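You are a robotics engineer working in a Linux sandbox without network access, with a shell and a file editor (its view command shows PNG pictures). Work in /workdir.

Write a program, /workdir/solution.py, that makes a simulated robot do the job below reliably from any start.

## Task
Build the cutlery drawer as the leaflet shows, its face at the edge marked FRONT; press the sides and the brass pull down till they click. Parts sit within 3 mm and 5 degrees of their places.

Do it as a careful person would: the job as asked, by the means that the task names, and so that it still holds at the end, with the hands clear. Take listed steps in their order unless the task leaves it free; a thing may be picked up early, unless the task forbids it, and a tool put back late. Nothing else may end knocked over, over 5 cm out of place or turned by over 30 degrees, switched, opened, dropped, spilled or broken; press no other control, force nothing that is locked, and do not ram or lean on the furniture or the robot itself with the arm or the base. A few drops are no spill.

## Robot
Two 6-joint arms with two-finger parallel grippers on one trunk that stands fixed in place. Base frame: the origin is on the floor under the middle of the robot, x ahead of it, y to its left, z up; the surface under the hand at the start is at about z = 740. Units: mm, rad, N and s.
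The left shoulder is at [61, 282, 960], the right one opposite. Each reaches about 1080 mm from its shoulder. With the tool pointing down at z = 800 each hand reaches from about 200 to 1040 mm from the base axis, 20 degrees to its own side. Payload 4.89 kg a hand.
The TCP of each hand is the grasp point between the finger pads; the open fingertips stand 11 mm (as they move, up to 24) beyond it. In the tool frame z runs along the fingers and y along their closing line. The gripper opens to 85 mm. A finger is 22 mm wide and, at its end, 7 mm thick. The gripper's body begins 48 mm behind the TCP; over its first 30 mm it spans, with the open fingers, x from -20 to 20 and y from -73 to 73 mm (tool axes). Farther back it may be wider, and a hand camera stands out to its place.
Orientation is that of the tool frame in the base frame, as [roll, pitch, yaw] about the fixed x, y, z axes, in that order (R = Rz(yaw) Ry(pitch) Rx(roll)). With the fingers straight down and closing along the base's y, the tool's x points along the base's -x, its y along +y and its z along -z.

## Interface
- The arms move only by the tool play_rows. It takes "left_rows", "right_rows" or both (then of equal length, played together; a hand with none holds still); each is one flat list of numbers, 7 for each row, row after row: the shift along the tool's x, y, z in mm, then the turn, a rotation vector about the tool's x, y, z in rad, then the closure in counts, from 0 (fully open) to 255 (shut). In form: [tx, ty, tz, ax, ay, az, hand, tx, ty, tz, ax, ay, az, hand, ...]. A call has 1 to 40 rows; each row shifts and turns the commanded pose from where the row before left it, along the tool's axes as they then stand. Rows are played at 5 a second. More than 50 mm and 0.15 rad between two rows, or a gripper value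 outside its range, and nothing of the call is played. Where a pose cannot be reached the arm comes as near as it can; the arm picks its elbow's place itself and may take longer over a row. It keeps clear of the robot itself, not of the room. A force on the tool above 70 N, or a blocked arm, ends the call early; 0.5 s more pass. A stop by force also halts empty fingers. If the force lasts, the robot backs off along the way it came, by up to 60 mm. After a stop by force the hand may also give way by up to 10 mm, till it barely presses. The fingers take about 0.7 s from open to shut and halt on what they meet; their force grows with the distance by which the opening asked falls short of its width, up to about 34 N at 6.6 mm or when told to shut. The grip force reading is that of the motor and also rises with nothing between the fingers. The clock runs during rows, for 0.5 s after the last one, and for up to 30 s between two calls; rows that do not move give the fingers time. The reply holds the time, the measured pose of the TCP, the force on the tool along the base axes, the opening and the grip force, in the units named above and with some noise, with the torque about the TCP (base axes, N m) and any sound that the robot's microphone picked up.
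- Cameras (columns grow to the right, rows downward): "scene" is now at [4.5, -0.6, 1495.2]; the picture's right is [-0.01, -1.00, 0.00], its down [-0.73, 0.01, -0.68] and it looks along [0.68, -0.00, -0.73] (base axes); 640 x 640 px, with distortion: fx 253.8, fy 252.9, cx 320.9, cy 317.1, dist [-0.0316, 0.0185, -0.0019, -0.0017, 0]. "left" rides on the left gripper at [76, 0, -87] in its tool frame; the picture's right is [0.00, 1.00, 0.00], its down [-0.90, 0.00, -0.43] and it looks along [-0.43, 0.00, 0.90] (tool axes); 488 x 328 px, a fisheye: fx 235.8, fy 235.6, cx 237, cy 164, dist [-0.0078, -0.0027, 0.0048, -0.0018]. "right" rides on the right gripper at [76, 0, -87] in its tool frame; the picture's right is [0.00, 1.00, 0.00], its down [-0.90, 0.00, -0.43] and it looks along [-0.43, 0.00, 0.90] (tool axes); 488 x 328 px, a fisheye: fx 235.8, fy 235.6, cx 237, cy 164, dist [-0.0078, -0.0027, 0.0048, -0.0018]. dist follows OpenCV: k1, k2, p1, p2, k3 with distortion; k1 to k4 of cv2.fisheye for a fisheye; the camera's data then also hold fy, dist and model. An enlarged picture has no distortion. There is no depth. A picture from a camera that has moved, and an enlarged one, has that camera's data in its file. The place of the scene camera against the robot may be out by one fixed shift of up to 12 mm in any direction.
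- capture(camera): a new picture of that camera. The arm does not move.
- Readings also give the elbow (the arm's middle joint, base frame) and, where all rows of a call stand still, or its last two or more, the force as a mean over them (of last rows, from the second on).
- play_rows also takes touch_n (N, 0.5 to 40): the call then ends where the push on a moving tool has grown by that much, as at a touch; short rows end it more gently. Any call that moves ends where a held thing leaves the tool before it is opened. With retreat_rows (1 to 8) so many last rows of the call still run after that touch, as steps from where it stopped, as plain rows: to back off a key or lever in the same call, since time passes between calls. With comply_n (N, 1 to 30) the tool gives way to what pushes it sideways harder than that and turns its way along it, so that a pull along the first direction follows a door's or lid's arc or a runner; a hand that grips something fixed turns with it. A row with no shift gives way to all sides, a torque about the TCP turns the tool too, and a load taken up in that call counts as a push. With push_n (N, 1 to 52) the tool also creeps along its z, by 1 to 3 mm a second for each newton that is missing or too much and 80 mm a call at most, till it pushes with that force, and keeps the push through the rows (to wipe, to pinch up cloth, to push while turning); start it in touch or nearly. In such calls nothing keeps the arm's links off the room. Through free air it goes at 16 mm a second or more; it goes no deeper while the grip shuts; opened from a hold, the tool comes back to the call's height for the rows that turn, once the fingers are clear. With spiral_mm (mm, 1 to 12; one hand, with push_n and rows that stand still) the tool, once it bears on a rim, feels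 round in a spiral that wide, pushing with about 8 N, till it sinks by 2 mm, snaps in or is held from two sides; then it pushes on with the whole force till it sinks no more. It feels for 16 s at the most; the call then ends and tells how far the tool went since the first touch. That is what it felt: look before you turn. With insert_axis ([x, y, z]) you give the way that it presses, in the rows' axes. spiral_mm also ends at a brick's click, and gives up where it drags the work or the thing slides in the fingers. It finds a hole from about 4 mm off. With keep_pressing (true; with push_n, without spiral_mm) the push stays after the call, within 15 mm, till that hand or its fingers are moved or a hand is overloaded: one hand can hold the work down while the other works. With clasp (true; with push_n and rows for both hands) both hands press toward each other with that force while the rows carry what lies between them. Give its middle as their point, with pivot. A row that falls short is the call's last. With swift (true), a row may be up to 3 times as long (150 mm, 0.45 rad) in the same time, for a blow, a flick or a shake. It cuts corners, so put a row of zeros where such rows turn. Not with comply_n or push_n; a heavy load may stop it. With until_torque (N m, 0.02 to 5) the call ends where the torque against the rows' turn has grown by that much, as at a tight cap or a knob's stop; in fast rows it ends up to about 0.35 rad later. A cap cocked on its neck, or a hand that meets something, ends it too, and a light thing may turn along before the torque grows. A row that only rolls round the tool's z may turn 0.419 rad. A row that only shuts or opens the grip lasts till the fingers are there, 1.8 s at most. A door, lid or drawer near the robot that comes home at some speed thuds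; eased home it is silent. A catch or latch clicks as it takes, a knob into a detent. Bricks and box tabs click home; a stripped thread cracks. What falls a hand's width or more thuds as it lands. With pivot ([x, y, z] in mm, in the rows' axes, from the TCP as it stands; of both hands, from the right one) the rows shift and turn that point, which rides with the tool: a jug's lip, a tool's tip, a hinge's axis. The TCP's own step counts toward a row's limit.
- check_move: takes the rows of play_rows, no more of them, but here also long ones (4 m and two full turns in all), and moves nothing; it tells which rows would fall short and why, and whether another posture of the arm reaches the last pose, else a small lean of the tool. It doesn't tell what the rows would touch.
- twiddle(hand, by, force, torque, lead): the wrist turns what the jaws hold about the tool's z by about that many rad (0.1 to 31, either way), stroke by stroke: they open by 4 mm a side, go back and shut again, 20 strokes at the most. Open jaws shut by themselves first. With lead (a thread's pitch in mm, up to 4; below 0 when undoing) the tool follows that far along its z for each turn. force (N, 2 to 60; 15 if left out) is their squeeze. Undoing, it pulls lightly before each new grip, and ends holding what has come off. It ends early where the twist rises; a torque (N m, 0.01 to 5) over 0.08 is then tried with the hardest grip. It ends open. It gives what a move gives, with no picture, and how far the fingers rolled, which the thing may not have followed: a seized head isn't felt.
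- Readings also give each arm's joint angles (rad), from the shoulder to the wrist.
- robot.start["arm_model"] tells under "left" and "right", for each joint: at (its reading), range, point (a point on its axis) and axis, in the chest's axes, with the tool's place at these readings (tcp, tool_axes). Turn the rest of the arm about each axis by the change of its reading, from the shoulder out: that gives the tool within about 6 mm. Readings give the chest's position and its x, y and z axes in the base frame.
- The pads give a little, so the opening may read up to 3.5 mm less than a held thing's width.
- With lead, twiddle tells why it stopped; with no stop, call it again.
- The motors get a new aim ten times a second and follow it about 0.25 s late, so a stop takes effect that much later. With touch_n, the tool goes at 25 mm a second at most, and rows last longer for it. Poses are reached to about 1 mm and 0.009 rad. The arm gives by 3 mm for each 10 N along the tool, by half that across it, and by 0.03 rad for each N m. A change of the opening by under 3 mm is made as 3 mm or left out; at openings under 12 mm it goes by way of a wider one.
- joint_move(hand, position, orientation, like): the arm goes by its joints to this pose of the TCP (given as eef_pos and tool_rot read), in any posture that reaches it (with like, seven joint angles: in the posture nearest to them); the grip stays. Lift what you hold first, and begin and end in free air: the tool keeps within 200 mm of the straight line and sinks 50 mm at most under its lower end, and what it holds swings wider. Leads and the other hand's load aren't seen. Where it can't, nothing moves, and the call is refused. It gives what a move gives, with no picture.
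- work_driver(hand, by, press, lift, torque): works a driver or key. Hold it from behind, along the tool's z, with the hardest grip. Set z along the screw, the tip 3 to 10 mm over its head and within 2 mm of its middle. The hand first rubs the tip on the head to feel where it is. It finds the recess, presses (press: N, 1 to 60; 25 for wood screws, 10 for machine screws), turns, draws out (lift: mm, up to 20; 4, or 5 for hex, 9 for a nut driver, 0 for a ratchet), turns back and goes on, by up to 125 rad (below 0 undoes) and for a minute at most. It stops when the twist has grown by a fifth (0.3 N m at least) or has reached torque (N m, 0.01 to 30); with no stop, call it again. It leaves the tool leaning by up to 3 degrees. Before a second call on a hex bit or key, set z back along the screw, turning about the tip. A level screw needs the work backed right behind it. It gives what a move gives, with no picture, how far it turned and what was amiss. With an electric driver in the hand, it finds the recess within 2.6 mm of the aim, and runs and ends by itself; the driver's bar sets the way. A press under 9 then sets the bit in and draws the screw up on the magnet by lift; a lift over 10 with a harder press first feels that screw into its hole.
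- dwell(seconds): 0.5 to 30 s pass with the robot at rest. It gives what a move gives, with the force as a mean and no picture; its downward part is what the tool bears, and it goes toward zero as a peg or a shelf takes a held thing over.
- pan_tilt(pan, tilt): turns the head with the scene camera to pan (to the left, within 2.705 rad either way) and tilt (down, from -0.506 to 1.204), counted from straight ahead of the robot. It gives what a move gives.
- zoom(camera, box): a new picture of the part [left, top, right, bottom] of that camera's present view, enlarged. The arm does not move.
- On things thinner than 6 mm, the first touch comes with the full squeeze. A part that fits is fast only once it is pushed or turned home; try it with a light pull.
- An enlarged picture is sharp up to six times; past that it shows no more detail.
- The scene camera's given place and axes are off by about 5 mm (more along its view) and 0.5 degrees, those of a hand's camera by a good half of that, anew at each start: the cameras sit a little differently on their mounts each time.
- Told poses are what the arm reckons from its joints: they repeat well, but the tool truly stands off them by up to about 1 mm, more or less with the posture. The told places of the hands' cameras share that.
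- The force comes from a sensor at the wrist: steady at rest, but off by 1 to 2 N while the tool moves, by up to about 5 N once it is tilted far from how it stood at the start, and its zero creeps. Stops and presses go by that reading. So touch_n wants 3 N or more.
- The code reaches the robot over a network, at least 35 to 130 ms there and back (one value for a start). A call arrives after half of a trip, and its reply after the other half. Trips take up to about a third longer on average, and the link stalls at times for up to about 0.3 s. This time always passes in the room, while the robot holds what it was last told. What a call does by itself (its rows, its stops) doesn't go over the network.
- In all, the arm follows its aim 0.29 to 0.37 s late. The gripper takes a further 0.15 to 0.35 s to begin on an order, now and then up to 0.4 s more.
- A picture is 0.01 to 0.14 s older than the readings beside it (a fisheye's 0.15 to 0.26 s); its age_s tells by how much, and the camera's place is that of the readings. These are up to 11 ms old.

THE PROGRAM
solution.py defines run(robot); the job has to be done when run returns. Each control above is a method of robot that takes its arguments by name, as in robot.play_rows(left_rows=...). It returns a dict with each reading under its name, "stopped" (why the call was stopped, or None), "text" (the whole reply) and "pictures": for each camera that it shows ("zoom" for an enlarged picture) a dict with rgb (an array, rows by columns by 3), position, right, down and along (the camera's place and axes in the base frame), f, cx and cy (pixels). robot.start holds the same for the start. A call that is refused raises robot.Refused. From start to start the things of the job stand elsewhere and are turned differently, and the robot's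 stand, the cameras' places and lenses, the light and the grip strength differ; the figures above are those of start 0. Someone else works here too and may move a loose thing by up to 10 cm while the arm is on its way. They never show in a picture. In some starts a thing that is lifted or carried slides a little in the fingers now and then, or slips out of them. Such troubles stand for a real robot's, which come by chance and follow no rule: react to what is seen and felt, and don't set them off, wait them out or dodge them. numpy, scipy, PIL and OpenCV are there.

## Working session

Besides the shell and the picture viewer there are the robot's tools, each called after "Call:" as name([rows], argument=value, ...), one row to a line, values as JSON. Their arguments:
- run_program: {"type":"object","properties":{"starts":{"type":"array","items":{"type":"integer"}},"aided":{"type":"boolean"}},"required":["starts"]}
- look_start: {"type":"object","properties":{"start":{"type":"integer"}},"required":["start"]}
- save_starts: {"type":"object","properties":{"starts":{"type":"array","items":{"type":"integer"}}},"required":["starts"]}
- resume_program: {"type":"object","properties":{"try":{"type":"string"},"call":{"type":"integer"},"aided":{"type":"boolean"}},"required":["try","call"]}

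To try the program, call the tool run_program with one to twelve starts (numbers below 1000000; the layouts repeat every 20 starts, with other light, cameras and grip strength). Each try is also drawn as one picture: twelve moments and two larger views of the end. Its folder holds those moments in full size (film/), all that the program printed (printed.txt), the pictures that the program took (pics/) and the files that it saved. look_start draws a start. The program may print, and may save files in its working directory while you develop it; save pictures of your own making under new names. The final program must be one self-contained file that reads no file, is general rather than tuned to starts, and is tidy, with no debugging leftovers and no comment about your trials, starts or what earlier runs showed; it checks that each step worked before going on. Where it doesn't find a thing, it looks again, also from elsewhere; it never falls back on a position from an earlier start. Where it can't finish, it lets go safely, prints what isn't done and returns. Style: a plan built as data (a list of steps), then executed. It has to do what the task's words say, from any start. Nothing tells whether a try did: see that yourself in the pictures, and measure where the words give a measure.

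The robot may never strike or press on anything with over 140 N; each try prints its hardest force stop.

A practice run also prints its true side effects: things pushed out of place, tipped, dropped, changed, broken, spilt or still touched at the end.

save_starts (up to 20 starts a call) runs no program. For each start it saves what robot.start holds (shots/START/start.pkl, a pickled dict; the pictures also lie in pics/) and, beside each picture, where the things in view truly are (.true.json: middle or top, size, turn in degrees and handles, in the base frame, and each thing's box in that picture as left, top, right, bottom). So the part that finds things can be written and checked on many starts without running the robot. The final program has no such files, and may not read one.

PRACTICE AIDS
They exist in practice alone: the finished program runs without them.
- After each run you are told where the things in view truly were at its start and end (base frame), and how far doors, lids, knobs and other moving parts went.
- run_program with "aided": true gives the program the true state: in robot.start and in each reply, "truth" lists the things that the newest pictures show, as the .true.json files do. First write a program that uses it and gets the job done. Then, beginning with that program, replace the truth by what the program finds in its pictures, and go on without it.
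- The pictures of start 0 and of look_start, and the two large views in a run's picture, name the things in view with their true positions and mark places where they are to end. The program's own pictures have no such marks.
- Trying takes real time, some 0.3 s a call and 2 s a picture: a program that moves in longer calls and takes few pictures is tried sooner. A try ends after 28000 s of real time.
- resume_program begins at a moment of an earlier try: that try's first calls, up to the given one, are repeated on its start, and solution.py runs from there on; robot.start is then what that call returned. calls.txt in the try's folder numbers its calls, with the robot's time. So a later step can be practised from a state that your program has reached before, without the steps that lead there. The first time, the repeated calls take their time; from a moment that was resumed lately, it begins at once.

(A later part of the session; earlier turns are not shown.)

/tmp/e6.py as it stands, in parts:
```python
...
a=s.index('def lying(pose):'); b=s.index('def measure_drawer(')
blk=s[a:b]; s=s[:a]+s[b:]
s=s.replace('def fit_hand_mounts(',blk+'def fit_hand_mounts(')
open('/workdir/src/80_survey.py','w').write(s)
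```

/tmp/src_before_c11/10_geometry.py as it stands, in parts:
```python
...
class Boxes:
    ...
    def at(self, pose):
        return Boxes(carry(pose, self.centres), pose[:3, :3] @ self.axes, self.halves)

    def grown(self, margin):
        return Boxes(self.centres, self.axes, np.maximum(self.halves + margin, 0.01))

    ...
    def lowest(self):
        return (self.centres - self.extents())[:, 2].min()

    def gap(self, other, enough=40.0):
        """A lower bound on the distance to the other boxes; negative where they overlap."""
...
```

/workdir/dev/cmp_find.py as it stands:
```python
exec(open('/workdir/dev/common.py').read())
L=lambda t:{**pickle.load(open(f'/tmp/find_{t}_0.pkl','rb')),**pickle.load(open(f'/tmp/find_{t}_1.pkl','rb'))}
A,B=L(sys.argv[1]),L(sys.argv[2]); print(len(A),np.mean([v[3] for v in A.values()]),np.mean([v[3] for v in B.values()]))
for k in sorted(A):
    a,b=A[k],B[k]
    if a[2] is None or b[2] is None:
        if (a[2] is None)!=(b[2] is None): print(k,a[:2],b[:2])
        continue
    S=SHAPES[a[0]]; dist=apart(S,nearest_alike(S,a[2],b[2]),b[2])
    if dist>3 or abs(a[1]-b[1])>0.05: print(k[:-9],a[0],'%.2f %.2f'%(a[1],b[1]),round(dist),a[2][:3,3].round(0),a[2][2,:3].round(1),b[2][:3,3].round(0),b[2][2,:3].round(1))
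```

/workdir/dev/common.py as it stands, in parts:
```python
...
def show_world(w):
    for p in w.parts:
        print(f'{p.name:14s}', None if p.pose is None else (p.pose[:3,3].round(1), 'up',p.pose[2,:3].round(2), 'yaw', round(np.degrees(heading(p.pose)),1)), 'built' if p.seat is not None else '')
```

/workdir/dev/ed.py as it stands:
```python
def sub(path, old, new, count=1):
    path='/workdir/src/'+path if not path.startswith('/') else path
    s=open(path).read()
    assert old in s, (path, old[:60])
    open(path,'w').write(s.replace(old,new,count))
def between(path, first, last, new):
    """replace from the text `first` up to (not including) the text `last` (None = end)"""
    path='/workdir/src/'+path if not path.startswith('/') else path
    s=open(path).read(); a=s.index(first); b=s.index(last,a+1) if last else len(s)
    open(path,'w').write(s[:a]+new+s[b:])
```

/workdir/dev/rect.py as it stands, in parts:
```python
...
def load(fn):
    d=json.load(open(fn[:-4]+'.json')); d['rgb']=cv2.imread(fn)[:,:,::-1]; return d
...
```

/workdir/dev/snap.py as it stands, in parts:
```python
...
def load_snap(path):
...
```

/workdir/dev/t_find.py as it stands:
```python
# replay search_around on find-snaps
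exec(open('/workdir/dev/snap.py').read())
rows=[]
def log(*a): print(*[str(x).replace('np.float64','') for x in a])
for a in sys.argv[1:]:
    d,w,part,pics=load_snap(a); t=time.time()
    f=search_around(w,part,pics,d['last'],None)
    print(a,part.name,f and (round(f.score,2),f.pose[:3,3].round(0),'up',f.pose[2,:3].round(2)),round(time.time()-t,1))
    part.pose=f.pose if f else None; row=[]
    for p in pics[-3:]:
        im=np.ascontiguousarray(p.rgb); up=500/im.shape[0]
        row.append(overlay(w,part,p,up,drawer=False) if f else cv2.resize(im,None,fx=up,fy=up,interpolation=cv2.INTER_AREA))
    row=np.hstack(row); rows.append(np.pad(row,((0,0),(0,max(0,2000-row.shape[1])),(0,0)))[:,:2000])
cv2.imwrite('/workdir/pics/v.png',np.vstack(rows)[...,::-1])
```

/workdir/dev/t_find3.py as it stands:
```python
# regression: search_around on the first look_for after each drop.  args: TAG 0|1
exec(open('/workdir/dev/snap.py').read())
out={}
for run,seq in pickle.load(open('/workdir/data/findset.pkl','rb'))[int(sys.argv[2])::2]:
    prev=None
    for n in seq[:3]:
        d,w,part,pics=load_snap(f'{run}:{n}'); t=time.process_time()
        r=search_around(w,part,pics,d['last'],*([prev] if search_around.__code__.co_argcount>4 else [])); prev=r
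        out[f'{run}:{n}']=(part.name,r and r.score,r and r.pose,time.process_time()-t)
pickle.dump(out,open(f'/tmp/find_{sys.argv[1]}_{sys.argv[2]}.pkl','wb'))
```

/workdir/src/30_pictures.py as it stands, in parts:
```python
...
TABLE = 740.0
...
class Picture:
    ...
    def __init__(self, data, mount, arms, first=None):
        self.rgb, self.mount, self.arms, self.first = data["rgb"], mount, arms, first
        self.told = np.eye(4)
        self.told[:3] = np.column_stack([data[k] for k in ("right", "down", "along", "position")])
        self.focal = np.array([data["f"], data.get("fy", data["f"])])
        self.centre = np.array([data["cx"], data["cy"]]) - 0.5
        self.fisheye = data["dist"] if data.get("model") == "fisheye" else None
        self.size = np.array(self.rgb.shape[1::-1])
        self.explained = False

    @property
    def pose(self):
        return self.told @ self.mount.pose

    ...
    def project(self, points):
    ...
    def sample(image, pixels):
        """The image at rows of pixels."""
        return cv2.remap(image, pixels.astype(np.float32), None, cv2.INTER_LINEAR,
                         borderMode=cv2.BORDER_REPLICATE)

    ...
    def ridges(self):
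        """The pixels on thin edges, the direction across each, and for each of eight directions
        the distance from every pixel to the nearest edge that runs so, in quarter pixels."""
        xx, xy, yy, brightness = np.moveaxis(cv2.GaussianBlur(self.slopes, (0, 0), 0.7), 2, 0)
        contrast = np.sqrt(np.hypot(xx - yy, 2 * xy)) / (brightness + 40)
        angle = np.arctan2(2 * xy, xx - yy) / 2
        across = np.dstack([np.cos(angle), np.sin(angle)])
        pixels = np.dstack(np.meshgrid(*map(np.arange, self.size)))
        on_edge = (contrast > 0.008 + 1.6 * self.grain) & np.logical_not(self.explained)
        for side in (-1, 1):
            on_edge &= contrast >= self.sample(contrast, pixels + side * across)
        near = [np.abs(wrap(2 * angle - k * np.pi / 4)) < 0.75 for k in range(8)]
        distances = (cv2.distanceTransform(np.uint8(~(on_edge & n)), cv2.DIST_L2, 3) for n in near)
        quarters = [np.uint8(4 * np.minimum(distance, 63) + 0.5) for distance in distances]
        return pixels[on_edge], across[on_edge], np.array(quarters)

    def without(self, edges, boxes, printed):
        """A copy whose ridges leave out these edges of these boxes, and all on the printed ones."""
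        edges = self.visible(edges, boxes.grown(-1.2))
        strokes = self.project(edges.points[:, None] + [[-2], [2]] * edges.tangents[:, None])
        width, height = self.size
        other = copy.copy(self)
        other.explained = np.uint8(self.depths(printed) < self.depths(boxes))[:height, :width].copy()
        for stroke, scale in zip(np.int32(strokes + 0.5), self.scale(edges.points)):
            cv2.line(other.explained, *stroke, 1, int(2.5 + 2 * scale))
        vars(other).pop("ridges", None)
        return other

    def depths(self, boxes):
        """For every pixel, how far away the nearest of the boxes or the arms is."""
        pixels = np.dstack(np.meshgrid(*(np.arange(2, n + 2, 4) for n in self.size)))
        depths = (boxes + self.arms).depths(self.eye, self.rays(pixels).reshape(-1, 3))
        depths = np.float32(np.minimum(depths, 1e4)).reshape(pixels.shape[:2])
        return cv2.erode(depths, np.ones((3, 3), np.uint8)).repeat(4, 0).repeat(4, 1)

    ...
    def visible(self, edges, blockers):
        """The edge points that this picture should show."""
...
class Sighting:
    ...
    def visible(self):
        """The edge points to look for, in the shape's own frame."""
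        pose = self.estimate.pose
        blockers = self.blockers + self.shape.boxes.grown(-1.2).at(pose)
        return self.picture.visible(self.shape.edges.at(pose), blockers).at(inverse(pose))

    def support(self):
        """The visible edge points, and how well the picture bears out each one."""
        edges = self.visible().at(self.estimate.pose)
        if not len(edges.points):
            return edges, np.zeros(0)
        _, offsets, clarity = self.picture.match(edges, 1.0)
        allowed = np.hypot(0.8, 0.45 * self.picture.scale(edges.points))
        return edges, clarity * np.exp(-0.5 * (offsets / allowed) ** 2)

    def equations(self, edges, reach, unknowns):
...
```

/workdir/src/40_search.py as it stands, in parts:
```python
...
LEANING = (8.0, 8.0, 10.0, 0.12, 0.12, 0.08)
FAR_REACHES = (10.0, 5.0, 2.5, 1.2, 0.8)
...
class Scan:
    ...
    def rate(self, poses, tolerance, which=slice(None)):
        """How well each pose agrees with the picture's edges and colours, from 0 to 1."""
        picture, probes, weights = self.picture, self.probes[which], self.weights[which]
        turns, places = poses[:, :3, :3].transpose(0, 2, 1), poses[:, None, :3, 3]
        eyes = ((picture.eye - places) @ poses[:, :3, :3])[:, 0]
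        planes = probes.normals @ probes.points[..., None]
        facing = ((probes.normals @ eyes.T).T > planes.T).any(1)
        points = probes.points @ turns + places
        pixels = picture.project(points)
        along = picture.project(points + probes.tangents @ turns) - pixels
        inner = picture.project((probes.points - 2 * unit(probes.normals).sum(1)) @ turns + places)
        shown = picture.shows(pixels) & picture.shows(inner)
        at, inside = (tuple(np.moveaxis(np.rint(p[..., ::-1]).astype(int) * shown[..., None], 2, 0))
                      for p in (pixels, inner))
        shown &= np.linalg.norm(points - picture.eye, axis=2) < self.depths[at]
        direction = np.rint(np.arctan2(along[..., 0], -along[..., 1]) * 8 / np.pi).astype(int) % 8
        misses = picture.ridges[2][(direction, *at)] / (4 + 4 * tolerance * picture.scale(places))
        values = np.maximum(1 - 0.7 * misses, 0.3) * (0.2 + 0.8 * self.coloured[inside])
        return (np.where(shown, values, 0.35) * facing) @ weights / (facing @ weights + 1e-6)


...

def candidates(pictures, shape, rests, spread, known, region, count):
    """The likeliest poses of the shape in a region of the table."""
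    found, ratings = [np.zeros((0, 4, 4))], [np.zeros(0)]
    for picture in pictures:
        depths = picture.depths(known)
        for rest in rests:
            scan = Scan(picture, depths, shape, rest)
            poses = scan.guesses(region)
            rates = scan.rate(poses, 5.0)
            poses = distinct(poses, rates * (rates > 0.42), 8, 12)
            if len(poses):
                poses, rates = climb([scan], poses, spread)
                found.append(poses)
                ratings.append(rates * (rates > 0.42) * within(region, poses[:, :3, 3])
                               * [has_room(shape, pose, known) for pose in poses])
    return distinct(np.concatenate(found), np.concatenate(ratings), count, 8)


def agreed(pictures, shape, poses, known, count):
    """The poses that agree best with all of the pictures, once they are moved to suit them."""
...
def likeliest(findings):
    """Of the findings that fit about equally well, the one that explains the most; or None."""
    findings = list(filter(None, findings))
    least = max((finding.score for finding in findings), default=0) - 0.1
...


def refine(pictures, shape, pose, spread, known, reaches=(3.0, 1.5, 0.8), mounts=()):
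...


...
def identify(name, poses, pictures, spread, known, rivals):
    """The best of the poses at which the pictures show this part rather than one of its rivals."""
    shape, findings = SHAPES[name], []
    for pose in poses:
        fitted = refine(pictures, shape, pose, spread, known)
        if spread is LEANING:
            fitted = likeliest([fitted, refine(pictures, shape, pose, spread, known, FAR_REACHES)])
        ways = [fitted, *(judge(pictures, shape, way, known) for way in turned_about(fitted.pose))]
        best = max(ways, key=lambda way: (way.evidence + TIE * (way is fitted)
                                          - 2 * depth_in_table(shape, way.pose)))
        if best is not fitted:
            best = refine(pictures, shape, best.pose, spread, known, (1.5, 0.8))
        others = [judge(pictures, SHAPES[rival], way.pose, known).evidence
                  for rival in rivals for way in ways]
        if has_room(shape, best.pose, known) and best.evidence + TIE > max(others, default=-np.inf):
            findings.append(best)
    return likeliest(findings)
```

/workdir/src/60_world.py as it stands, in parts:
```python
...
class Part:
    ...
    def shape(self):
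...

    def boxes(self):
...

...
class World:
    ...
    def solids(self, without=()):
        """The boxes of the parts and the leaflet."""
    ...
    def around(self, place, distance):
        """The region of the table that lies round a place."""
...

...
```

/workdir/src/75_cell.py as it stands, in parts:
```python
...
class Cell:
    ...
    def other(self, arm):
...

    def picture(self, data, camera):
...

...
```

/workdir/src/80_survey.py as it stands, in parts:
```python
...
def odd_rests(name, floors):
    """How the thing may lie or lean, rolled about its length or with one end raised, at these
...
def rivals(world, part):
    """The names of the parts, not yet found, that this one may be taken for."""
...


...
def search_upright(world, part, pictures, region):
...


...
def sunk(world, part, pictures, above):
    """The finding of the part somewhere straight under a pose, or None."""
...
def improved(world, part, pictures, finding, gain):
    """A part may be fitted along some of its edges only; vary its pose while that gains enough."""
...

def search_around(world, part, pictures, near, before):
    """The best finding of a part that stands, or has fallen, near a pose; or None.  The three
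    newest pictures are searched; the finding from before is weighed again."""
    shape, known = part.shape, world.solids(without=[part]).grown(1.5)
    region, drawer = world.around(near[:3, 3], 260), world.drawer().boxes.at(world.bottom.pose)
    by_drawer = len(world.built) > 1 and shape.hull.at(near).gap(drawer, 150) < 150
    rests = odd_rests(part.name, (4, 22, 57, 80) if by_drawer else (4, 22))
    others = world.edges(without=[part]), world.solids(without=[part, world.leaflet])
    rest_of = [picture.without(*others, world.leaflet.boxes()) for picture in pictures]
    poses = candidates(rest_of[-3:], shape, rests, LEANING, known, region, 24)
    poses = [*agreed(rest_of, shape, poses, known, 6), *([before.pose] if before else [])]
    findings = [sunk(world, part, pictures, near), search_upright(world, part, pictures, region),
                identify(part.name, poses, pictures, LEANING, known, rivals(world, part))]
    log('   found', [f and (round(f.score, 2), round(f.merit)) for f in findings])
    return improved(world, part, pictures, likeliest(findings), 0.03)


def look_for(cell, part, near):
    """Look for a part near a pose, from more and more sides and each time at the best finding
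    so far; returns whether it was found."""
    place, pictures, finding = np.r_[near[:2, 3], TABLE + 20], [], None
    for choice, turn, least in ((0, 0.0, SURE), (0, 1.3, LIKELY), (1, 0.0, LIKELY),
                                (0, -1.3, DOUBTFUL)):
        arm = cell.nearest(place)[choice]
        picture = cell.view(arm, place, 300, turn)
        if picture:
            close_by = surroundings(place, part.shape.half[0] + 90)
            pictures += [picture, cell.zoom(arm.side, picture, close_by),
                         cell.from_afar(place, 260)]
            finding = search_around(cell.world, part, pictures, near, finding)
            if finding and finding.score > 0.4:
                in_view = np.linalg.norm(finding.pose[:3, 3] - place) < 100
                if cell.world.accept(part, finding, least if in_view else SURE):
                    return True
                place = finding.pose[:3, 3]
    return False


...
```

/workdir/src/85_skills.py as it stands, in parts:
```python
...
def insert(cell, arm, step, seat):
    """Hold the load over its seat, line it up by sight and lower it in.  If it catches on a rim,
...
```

```bash
cd /workdir && tail -4 /tmp/bash_jobs.1000/dc45601149c5/stdout; sed -i 's/k\[:-9\]/k/' dev/cmp_find.py; python3 dev/cmp_find.py base new | sed 's/np.float64//g; s/ \+/ /g; s/\[ /[/g; s/\. / /g; s/\.\]/]/g'
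```

```text
028_start29:500 short divider ((0.43), array([755., 130., 786.]), 'up', array([-0.48,  0.48,  0.74])) 13.7
real	11m32.144s
user	20m1.546s
sys	0m2.762s
107 7.579909348028036 11.24130480299066
027_start184:467 face 0.47 0.82 330 [1036 -349 806] [-0 -0.7 0.7] [1018 -332 763] [-0 1 -0.3]
027_start184:478 face 0.17 0.71 502 [950 -132 789] [0 -0 1] [1018 -332 763] [-0 1 -0.3]
028_start20:419 short divider 0.45 0.80 184 [627 -16 833] [0 0.1 1 ] [796 -10 813] [0.4 0.9 -0.1]
028_start20:424 short divider 0.40 0.78 159 [660 27 844] [-0 -0 1] [795 -10 813] [0.4 0.9 -0.1]
028_start20:432 short divider 0.36 0.77 160 [660 28 844] [-0 -0 1] [796 -10 813] [0.4 0.9 -0.1]
028_start21:189 back 0.67 0.80 315 [669 163 861] [0 -0.1 1 ] [621 -63 854] [0 0 1]
028_start21:197 back 0.56 0.83 314 [823 49 822] [-0 -0.1 1 ] [621 -63 854] [-0 0 1]
028_start21:558 long divider 0.45 0.71 241 [654 74 828] [0 0.7 -0.7] [772 57 797] [-0.3 -0 1 ]
028_start22:342 long divider 0.54 0.78 139 [618 -136 785] [-0 0 1] [680 -83 793] [-0.4 0.9 -0.1]
028_start22:346 long divider 0.43 0.81 187 [563 -128 783] [-0 0 1] [680 -82 792] [-0.4 0.9 -0.1]
028_start22:353 long divider 0.40 0.79 220 [531 -119 821] [-0 0.1 1 ] [680 -82 792] [-0.4 0.9 -0.1]
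028_start23:654 short divider 0.33 0.82 202 [721 -64 819] [0 0.7 -0.7] [780 69 742] [-0 1 -0]
028_start23:658 short divider 0.36 0.88 247 [718 -113 819] [0 0.7 -0.7] [779 69 742] [-0 1 -0]
028_start23:666 short divider 0.34 0.86 245 [718 -113 819] [-0 0.8 -0.7] [776 69 745] [-0 1 -0]
028_start23:847 pull 0.67 0.67 3 [821 303 757] [-0 -0 1] [821 303 759] [0 -0.1 1 ]
028_start24:141 left side 0.77 0.78 133 [760 54 780] [0 -0.4 0.9] [884 84 784] [0 0 1]
028_start25:177 back 0.60 0.86 487 [545 88 871] [0 -0 1] [684 -266 799] [-0.3 1 -0 ]
028_start25:183 back 0.43 0.85 489 [563 96 856] [0 0.2 -1 ] [684 -267 798] [-0.3 1 -0 ]
028_start25:190 back 0.36 0.85 485 [562 89 856] [-0 -0 -1] [684 -267 798] [-0.3 1 -0 ]
028_start25:614 long divider 0.85 0.87 12 [588 75 796] [0.3 -0 1 ] [600 75 799] [-0.3 0 1 ]
028_start25:621 long divider 0.54 0.88 196 [658 -26 812] [0 0.7 -0.7] [601 75 799] [-0.3 0 1 ]
028_start25:791 face 0.45 0.39 162 [713 249 855] [-0 0.8 -0.7] [587 276 887] [0.3 -0.2 -0.9]
028_start25:795 face 0.19 0.10 449 [732 265 835] [-0 -0.9 -0.5] [589 276 882] [0.4 -0.2 -0.9]
028_start26:57 cross divider 0.34 0.84 100 [645 43 762] [0.1 0.6 -0.8] [621 32 786] [0.3 -0.9 0.3]
028_start26:61 cross divider 0.22 0.85 99 [658 72 763] [0 -0 1] [621 32 786] [0.3 -0.9 0.3]
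028_start26:67 cross divider 0.22 0.81 77 [597 40 772] [-0 0 1] [620 32 787] [0.3 -0.9 0.3]
028_start27:451 short divider 0.45 0.77 284 [570 15 843] [0 0 1] [685 243 756] [0 0.8 0.5]
028_start27:455 short divider 0.37 0.78 284 [569 16 844] [0 0 1] [685 243 756] [0 0.8 0.5]
028_start27:464 short divider 0.35 0.79 283 [569 16 844] [0 0 1] [685 243 756] [0 0.8 0.5]
028_start27:691 short divider 0.51 0.63 267 [570 66 839] [0 -0.1 1 ] [756 196 763] [0.1 0.6 0.8]
028_start27:695 short divider 0.44 0.63 255 [627 -7 837] [0.1 0.7 -0.7] [756 197 763] [0.1 0.6 0.8]
028_start27:703 short divider 0.47 0.63 295 [570 13 842] [0 -0 1] [756 197 763] [0.1 0.6 0.8]
028_start28:193 left side 0.86 0.67 293 [825 173 773] [0 -1 0.1] [823 103 781] [-0 0.3 0.9]
028_start29:488 short divider 0.48 0.45 180 [640 10 823] [-0 -0.1 1 ] [749 127 812] [-0.5 0.8 -0.1]
028_start29:492 short divider 0.38 0.46 184 [640 9 823] [-0 -0 1] [752 129 799] [-0.4 0.9 -0.1]
028_start29:500 short divider 0.42 0.50 184 [598 63 845] [0 0.1 1 ] [754 129 793] [0.2 -1 0 ]
```

```bash
cd /workdir && export OMP_NUM_THREADS=1 OPENBLAS_NUM_THREADS=1 && python3 dev/t_find.py 028_start24:141 028_start28:193 2>&1| sed 's/np.float64//g' | tail -12; python3 -c "
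import cv2; a=cv2.imread('/workdir/pics/v.png'); cv2.imwrite('/workdir/pics/v.png',cv2.resize(a[:,:1750],None,fx=0.75,fy=0.75,interpolation=cv2.INTER_AREA))"
```

```text
   found [((0.22), -71), ((0.44), 25), ((0.37), 25)]
028_start24:141 left side ((0.78), array([884.,  84., 784.]), 'up', array([0.01, 0.01, 1.  ])) 8.9
   found [((0.17), -84), ((0.54), 67), ((0.25), -78)]
028_start28:193 left side ((0.67), array([823., 103., 781.]), 'up', array([-0.02,  0.35,  0.94])) 9.5
```

View /workdir/pics/v.png

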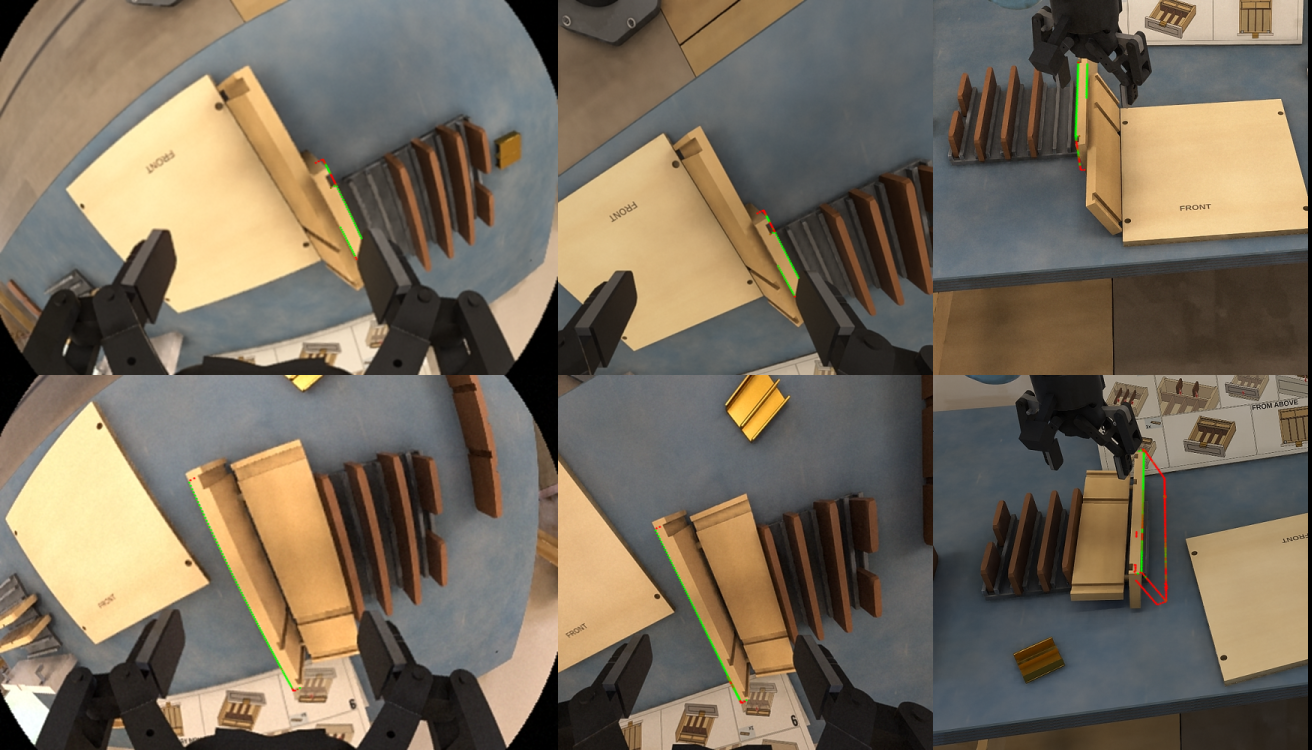

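```bash
cd /workdir && export OMP_NUM_THREADS=1 OPENBLAS_NUM_THREADS=1 && python3 - <<'EOF'
import sys; sys.path.insert(0,'dev')
from ed import *
sub('30_pictures.py','        self.explained = False\n','        self.explained = np.zeros(self.rgb.shape[:2], np.uint8)\n')
sub('30_pictures.py','& np.logical_not(self.explained)','& (self.explained == 0)')
between('30_pictures.py','    def without(self','    def depths(self','''    def explaining(self, edges, boxes, printed):
        """A copy in which the edges of these boxes, and all on the printed ones, count for less."""
        other, (width, height) = copy.copy(self), self.size
        other.explained = np.uint8((self.depths(printed) < self.depths(boxes))[:height, :width])
        edges = self.visible(edges, boxes.grown(-1.2))
        strokes = self.project(edges.points[:, None] + [[-2], [2]] * edges.tangents[:, None])
        for stroke, scale in zip(np.int32(strokes + 0.5), self.scale(edges.points)):
            cv2.line(other.explained, *stroke, 1, int(2.5 + 2 * scale))
        vars(other).pop("ridges", None)
        return other

''')
sub('30_pictures.py','''        return edges, clarity * np.exp(-0.5 * (offsets / allowed) ** 2)
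''','''        explained = self.picture.sample(self.picture.explained,
                                        self.picture.project(edges.points)[None])[0]
        return edges, clarity * np.exp(-0.5 * (offsets / allowed) ** 2) * (1 - 0.4 * explained)
''')
sub('40_search.py','''        values = np.maximum(1 - 0.7 * misses, 0.3) * (0.2 + 0.8 * self.coloured[inside])
''','''        values = np.maximum(1 - 0.7 * misses, 0.3 + 0.3 * picture.explained[at])
        values *= 0.2 + 0.8 * self.coloured[inside]
''')
sub('80_survey.py','''    rest_of = [picture.without(*others, world.leaflet.boxes()) for picture in pictures]
    poses = candidates(rest_of[-3:], shape, rests, LEANING, known, region, 24)
    poses = [*agreed(rest_of, shape''','''    pictures = [picture.explaining(*others, world.leaflet.boxes()) for picture in pictures]
    poses = candidates(pictures[-3:], shape, rests, LEANING, known, region, 24)
    poses = [*agreed(pictures, shape''')
EOF
python3 dev/t_find.py 028_start24:141 028_start28:193 028_start27:691 028_start20:419 2>&1| sed 's/np.float64//g' | tail -12; (python3 dev/t_find3.py new2 0 & python3 dev/t_find3.py new2 1; wait) > /tmp/o.txt 2>&1
```

```text
   found [((0.14), -117), ((0.66), 47), ((0.64), 314)]
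028_start24:141 left side ((0.7), array([760.,  54., 780.]), 'up', array([ 0.  , -0.43,  0.9 ])) 10.1
   found [((0.13), -100), ((0.78), 143), ((0.23), -65)]
028_start28:193 left side ((0.78), array([815., 116., 784.]), 'up', array([-0.,  0.,  1.])) 8.8
   found [((0.1), -25), ((0.3), -2), ((0.35), 2)]
028_start27:691 short divider ((0.35), array([517.,  66., 829.]), 'up', array([ 0.03, -0.07,  1.  ])) 6.0
   found [((0.3), -6), ((0.31), -1), ((0.68), 78)]
028_start20:419 short divider ((0.68), array([796., -10., 813.]), 'up', array([ 0.38,  0.92, -0.06])) 7.3
Still running in the background as job /tmp/bash_jobs.1000/9637bbf884d2 (pid 9002).
```

```bash
cd /workdir && export OMP_NUM_THREADS=1 OPENBLAS_NUM_THREADS=1 && python3 dev/cmp_find.py new new2 | sed 's/np.float64//g; s/ \+/ /g; s/\[ /[/g; s/\. / /g; s/\.\]/]/g'; cat > /tmp/t7.py <<'EOF'
exec(open('/workdir/dev/snap.py').read())
d,w,part,pics=load_snap('028_start28:193'); show_world(w)
print(w.parts[2].pose.round(2))
EOF
python3 /tmp/t7.py | head -4
```

```text
107 11.24130480299066 11.723528623644853
023_start133:443 short divider 0.79 0.66 0 [670 41 776] [-0 0 1] [670 41 776] [-0 0 1]
027_start184:467 face 0.82 0.41 380 [1018 -332 763] [-0 1 -0.3] [1078 -387 798] [-0.1 -0.8 0.6]
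028_start20:187 back 0.82 0.77 3 [771 -294 786] [0 0 -1] [772 -294 787] [-0 0.1 -1 ]
028_start20:419 short divider 0.80 0.68 0 [796 -10 813] [0.4 0.9 -0.1] [796 -10 813] [0.4 0.9 -0.1]
028_start20:424 short divider 0.78 0.65 0 [795 -10 813] [0.4 0.9 -0.1] [795 -10 813] [-0.4 0.9 0.1]
028_start20:432 short divider 0.77 0.65 0 [796 -10 813] [0.4 0.9 -0.1] [796 -10 813] [-0.4 0.9 0.1]
028_start21:189 back 0.80 0.44 49 [621 -63 854] [0 0 1] [624 -62 809] [0 -0.1 -1 ]
028_start21:197 back 0.83 0.42 53 [621 -63 854] [-0 0 1] [597 -68 871] [-0.2 -0 1 ]
028_start22:342 long divider 0.78 0.72 0 [680 -83 793] [-0.4 0.9 -0.1] [680 -83 793] [-0.4 0.9 -0.1]
028_start22:346 long divider 0.81 0.73 0 [680 -82 792] [-0.4 0.9 -0.1] [680 -82 792] [-0.4 0.9 -0.1]
028_start22:353 long divider 0.79 0.72 0 [680 -82 792] [-0.4 0.9 -0.1] [680 -82 792] [-0.4 0.9 -0.1]
028_start23:654 short divider 0.82 0.82 8 [780 69 742] [-0 1 -0] [774 69 747] [-0 1 -0]
028_start23:658 short divider 0.88 0.88 5 [779 69 742] [-0 1 -0] [776 69 745] [-0 1 -0]
028_start23:757 face 0.87 0.78 0 [752 -33 830] [0 1 -0] [752 -33 830] [0 1 -0]
028_start24:141 left side 0.78 0.70 133 [884 84 784] [0 0 1] [760 54 780] [0 -0.4 0.9]
028_start24:523 face 0.74 0.70 291 [650 -36 830] [-0 1 -0] [650 -36 830] [0 -1 0]
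028_start25:177 back 0.86 0.81 0 [684 -266 799] [-0.3 1 -0 ] [684 -266 799] [0.3 1 0 ]
028_start25:190 back 0.85 0.80 0 [684 -267 798] [-0.3 1 -0 ] [684 -267 798] [0.3 1 0 ]
028_start25:614 long divider 0.87 0.79 13 [600 75 799] [-0.3 0 1 ] [588 75 795] [-0.3 0 1 ]
028_start25:621 long divider 0.88 0.81 0 [601 75 799] [-0.3 0 1 ] [601 75 799] [-0.3 0 1 ]
028_start25:625 long divider 0.88 0.81 0 [601 75 799] [-0.3 0 1 ] [601 75 799] [-0.3 0 1 ]
028_start27:691 short divider 0.63 0.35 313 [756 196 763] [0.1 0.6 0.8] [517 66 829] [0 -0.1 1 ]
028_start27:695 short divider 0.63 0.22 25 [756 197 763] [0.1 0.6 0.8] [746 199 762] [-0 0 1]
028_start27:703 short divider 0.63 0.49 18 [756 197 763] [0.1 0.6 0.8] [762 198 749] [0.1 0.3 0.9]
028_start28:193 left side 0.67 0.78 28 [823 103 781] [-0 0.3 0.9] [815 116 784] [-0 0 1]
028_start28:76 pull 0.58 0.53 53 [835 4 755] [0.1 0.3 0.9] [834 3 757] [-0.1 0.3 -1 ]
028_start29:266 back 0.90 0.83 0 [788 63 787] [0 -0 1] [788 63 787] [0 -0 1]
028_start29:488 short divider 0.45 0.33 7 [749 127 812] [-0.5 0.8 -0.1] [745 127 813] [-0.4 0.9 -0.1]
028_start29:492 short divider 0.46 0.29 145 [752 129 799] [-0.4 0.9 -0.1] [625 121 773] [-0 -0 1]
028_start29:500 short divider 0.50 0.29 141 [754 129 793] [0.2 -1 0 ] [625 122 772] [-0 -0 1]
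bottom         (array([695.1, -95. , 746. ]), 'up', array([0., 0., 1.]), 'yaw', np.float64(98.9)) built
left side      None 
right side     (array([815.8, 124.4, 784. ]), 'up', array([-0.,  0.,  1.]), 'yaw', np.float64(-0.1)) 
inner front    (array([ 724.9, -395.5,  784. ]), 'up', array([-0.,  0.,  1.]), 'yaw', np.float64(-90.0)) 
```

```bash
cd /workdir && export OMP_NUM_THREADS=1 OPENBLAS_NUM_THREADS=1 && python3 - <<'EOF'
import sys; sys.path.insert(0,'dev')
from ed import *
sub('30_pictures.py','        self.explained = np.zeros(self.rgb.shape[:2], np.uint8)\n','        self.explained = 0\n')
sub('30_pictures.py','''    def explaining(self, edges, boxes, printed):
        """A copy in which the edges of these boxes, and all on the printed ones, count for less."""''','''    def without(self, edges, boxes, printed):
        """A copy whose ridges leave out the edges of these boxes, and all on the printed ones."""''')
sub('30_pictures.py','''        explained = self.picture.sample(self.picture.explained,
                                        self.picture.project(edges.points)[None])[0]
        return edges, clarity * np.exp(-0.5 * (offsets / allowed) ** 2) * (1 - 0.4 * explained)
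''','''        return edges, clarity * np.exp(-0.5 * (offsets / allowed) ** 2)
''')
sub('40_search.py','''        values = np.maximum(1 - 0.7 * misses, 0.3 + 0.3 * picture.explained[at])
        values *= 0.2 + 0.8 * self.coloured[inside]
''','''        values = np.maximum(1 - 0.7 * misses, 0.3) * (0.2 + 0.8 * self.coloured[inside])
''')
between('80_survey.py','def search_around','def look_for','''def search_around(world, part, pictures, near, before):
    """The best finding of a part that stands, or has fallen, near a pose; or None.  The three
    newest pictures are searched, also without what is known; the finding before is weighed anew."""
    shape, known = part.shape, world.solids(without=[part]).grown(1.5)
    region, drawer = world.around(near[:3, 3], 260), world.drawer().boxes.at(world.bottom.pose)
    by_drawer = len(world.built) > 1 and shape.hull.at(near).gap(drawer, 150) < 150
    rests = odd_rests(part.name, (4, 22, 57, 80) if by_drawer else (4, 22))
    others = world.edges(without=[part]), world.solids(without=[part, world.leaflet])
    remainders = [picture.without(*others, world.leaflet.boxes()) for picture in pictures]
    poses = [before.pose] if before else []
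    for views in (pictures, remainders):
        guesses = candidates(views[-3:], shape, rests, LEANING, known, region, 20)
        poses += list(agreed(views, shape, guesses, known, 5))
    findings = [sunk(world, part, pictures, near), search_upright(world, part, pictures, region),
                identify(part.name, poses, pictures, LEANING, known, rivals(world, part))]
    log('   found', [f and (round(f.score, 2), round(f.merit)) for f in findings])
    return improved(world, part, pictures, likeliest(findings), 0.03)


''')
EOF
python3 dev/t_find.py 028_start24:141 028_start28:193 028_start27:691 028_start20:419 2>&1| sed 's/np.float64//g' | tail -12
```

```text
   found [((0.22), -71), ((0.44), 25), ((0.77), 441)]
028_start24:141 left side ((0.77), array([760.,  54., 781.]), 'up', array([ 0.  , -0.43,  0.9 ])) 15.8
   found [((0.17), -84), ((0.54), 67), ((0.86), 339)]
028_start28:193 left side ((0.86), array([825., 173., 773.]), 'up', array([ 0.  , -0.99,  0.14])) 14.7
   found [((0.14), -21), ((0.32), 0), ((0.59), 30)]
028_start27:691 short divider ((0.59), array([548.,  67., 829.]), 'up', array([-0.01, -0.07,  1.  ])) 11.1
   found [((0.35), 3), ((0.33), 0), ((0.8), 107)]
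028_start20:419 short divider ((0.8), array([796., -10., 813.]), 'up', array([ 0.38,  0.92, -0.06])) 12.8
```

```bash
cd /workdir && export OMP_NUM_THREADS=1 OPENBLAS_NUM_THREADS=1 && python3 - <<'EOF'
import sys; sys.path.insert(0,'dev')
from ed import *
sub('40_search.py','''def candidates(''','''def floats(shape, pose, known):
    """Whether the shape rests neither on the known boxes nor on the table or a rack."""
    boxes = shape.boxes.at(pose)
    return boxes.lowest() > TABLE + 30 and boxes.gap(known) > 3


def candidates(''')
sub('40_search.py','''            fitted = likeliest([fitted, refine(pictures, shape, pose, spread, known, FAR_REACHES)])
''','''            fits = fitted, refine(pictures, shape, pose, spread, known, FAR_REACHES)
            fitted = likeliest(each for each in fits if not floats(shape, each.pose, known))
        if not fitted:
            continue
''')
EOF
python3 dev/t_find.py 028_start27:691 2>&1| sed 's/np.float64//g' | tail -12; (python3 dev/t_find3.py new3 0 & python3 dev/t_find3.py new3 1; wait) > /tmp/o.txt 2>&1
```

```text
   found [((0.14), -21), ((0.32), 0), ((0.56), 25)]
028_start27:691 short divider ((0.56), array([522.,  65., 829.]), 'up', array([-0.03,  0.  ,  1.  ])) 10.0
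Still running in the background as job /tmp/bash_jobs.1000/ab989d81750c (pid 9123).
```

```bash
cd /workdir && export OMP_NUM_THREADS=1 OPENBLAS_NUM_THREADS=1 && python3 dev/cmp_find.py new new3 | sed 's/np.float64//g; s/ \+/ /g; s/\[ /[/g; s/\. / /g; s/\.\]/]/g'; python3 - <<'EOF'
import pickle
B={**pickle.load(open('/tmp/find_new3_0.pkl','rb')),**pickle.load(open('/tmp/find_new3_1.pkl','rb'))}
print([(k[6:],v[0],v[1] and round(float(v[1]),2)) for k,v in sorted(B.items()) if not v[1] or v[1]<0.68])
EOF
```

```text
107 11.24130480299066 17.217005334308414
028_start24:141 left side 0.78 0.77 133 [884 84 784] [0 0 1] [760 54 781] [0 -0.4 0.9]
028_start25:791 face 0.39 0.24 482 [587 276 887] [0.3 -0.2 -0.9] [726 100 853] [0.2 -1 0 ]
028_start25:795 face 0.10 0.16 356 [589 276 882] [0.4 -0.2 -0.9] [518 143 896] [-0.7 -0.2 -0.6]
028_start27:691 short divider 0.63 0.56 310 [756 196 763] [0.1 0.6 0.8] [522 65 829] [-0 0 1]
028_start27:695 short divider 0.63 0.42 309 [756 197 763] [0.1 0.6 0.8] [522 65 828] [0 0 1]
028_start27:703 short divider 0.63 0.49 332 [756 197 763] [0.1 0.6 0.8] [520 10 828] [-0.1 0.1 1 ]
028_start28:193 left side 0.67 0.86 293 [823 103 781] [-0 0.3 0.9] [825 173 773] [0 -1 0.1]
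028_start29:488 short divider 0.45 0.49 18 [749 127 812] [-0.5 0.8 -0.1] [752 128 799] [-0.4 0.9 -0.1]
028_start29:492 short divider 0.46 0.49 11 [752 129 799] [-0.4 0.9 -0.1] [756 130 789] [-0.3 0.9 -0.1]
028_start29:500 short divider 0.50 0.43 48 [754 129 793] [0.2 -1 0 ] [755 130 786] [-0.5 0.5 0.7]
[('art189:139', 'right side', 0.63), ('art23:847', 'pull', 0.67), ('art25:787', 'face', 0.14), ('art25:791', 'face', 0.24), ('art25:795', 'face', 0.16), ('art27:691', 'short divider', 0.56), ('art27:695', 'short divider', 0.42), ('art27:703', 'short divider', 0.49), ('art28:64', 'pull', 0.54), ('art28:69', 'pull', 0.55), ('art28:76', 'pull', 0.58), ('art29:488', 'short divider', 0.49), ('art29:492', 'short divider', 0.49), ('art29:500', 'short divider', 0.43)]
```

```bash
cd /workdir && wc -l src/*.py && ls dev | head -100
```

```text
    22 src/00_head.py
   169 src/10_geometry.py
   139 src/20_shapes.py
   270 src/30_pictures.py
   234 src/40_search.py
   227 src/50_arm.py
   158 src/60_world.py
   424 src/70_planning.py
   114 src/75_cell.py
   410 src/80_survey.py
   293 src/85_skills.py
    33 src/90_plan.py
   186 src/95_run.py
  2679 total
brief.sh
build.sh
cmp_find.py
collect.py
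common.py
dump.py
ed.py
final.sh
final_err.py
hooks.py
hooks2.py
lg.sh
lib0.py
mk_findset.py
mk_leaf.py
mont.py
r_survey.py
rect.py
replay.py
rims.py
snap.py
sv.py
t_131.py
t_184.py
t_184b.py
t_cal.py
t_cal2.py
t_cal3.py
t_caps.py
t_col.py
t_conf.py
t_conf2.py
t_ev.py
t_ev2.py
t_ev3.py
t_face.py
t_face2.py
t_face3.py
t_find.py
t_find2.py
t_find3.py
t_grip.py
t_leaf.py
t_m2.py
t_m3.py
t_m4.py
t_m5.py
t_m6.py
t_m7.py
t_mask.py
t_meas.py
t_mem.py
t_plan.py
t_pull.py
t_pull2.py
t_shape.py
t_show.py
t_site.py
t_site2.py
t_sym.py
t_v6.py
t_v7.py
v1.py
v2.py
v3.py
v4.py
v5.py
x_a.py
x_drop.py
x_pull.py
x_till.py
```

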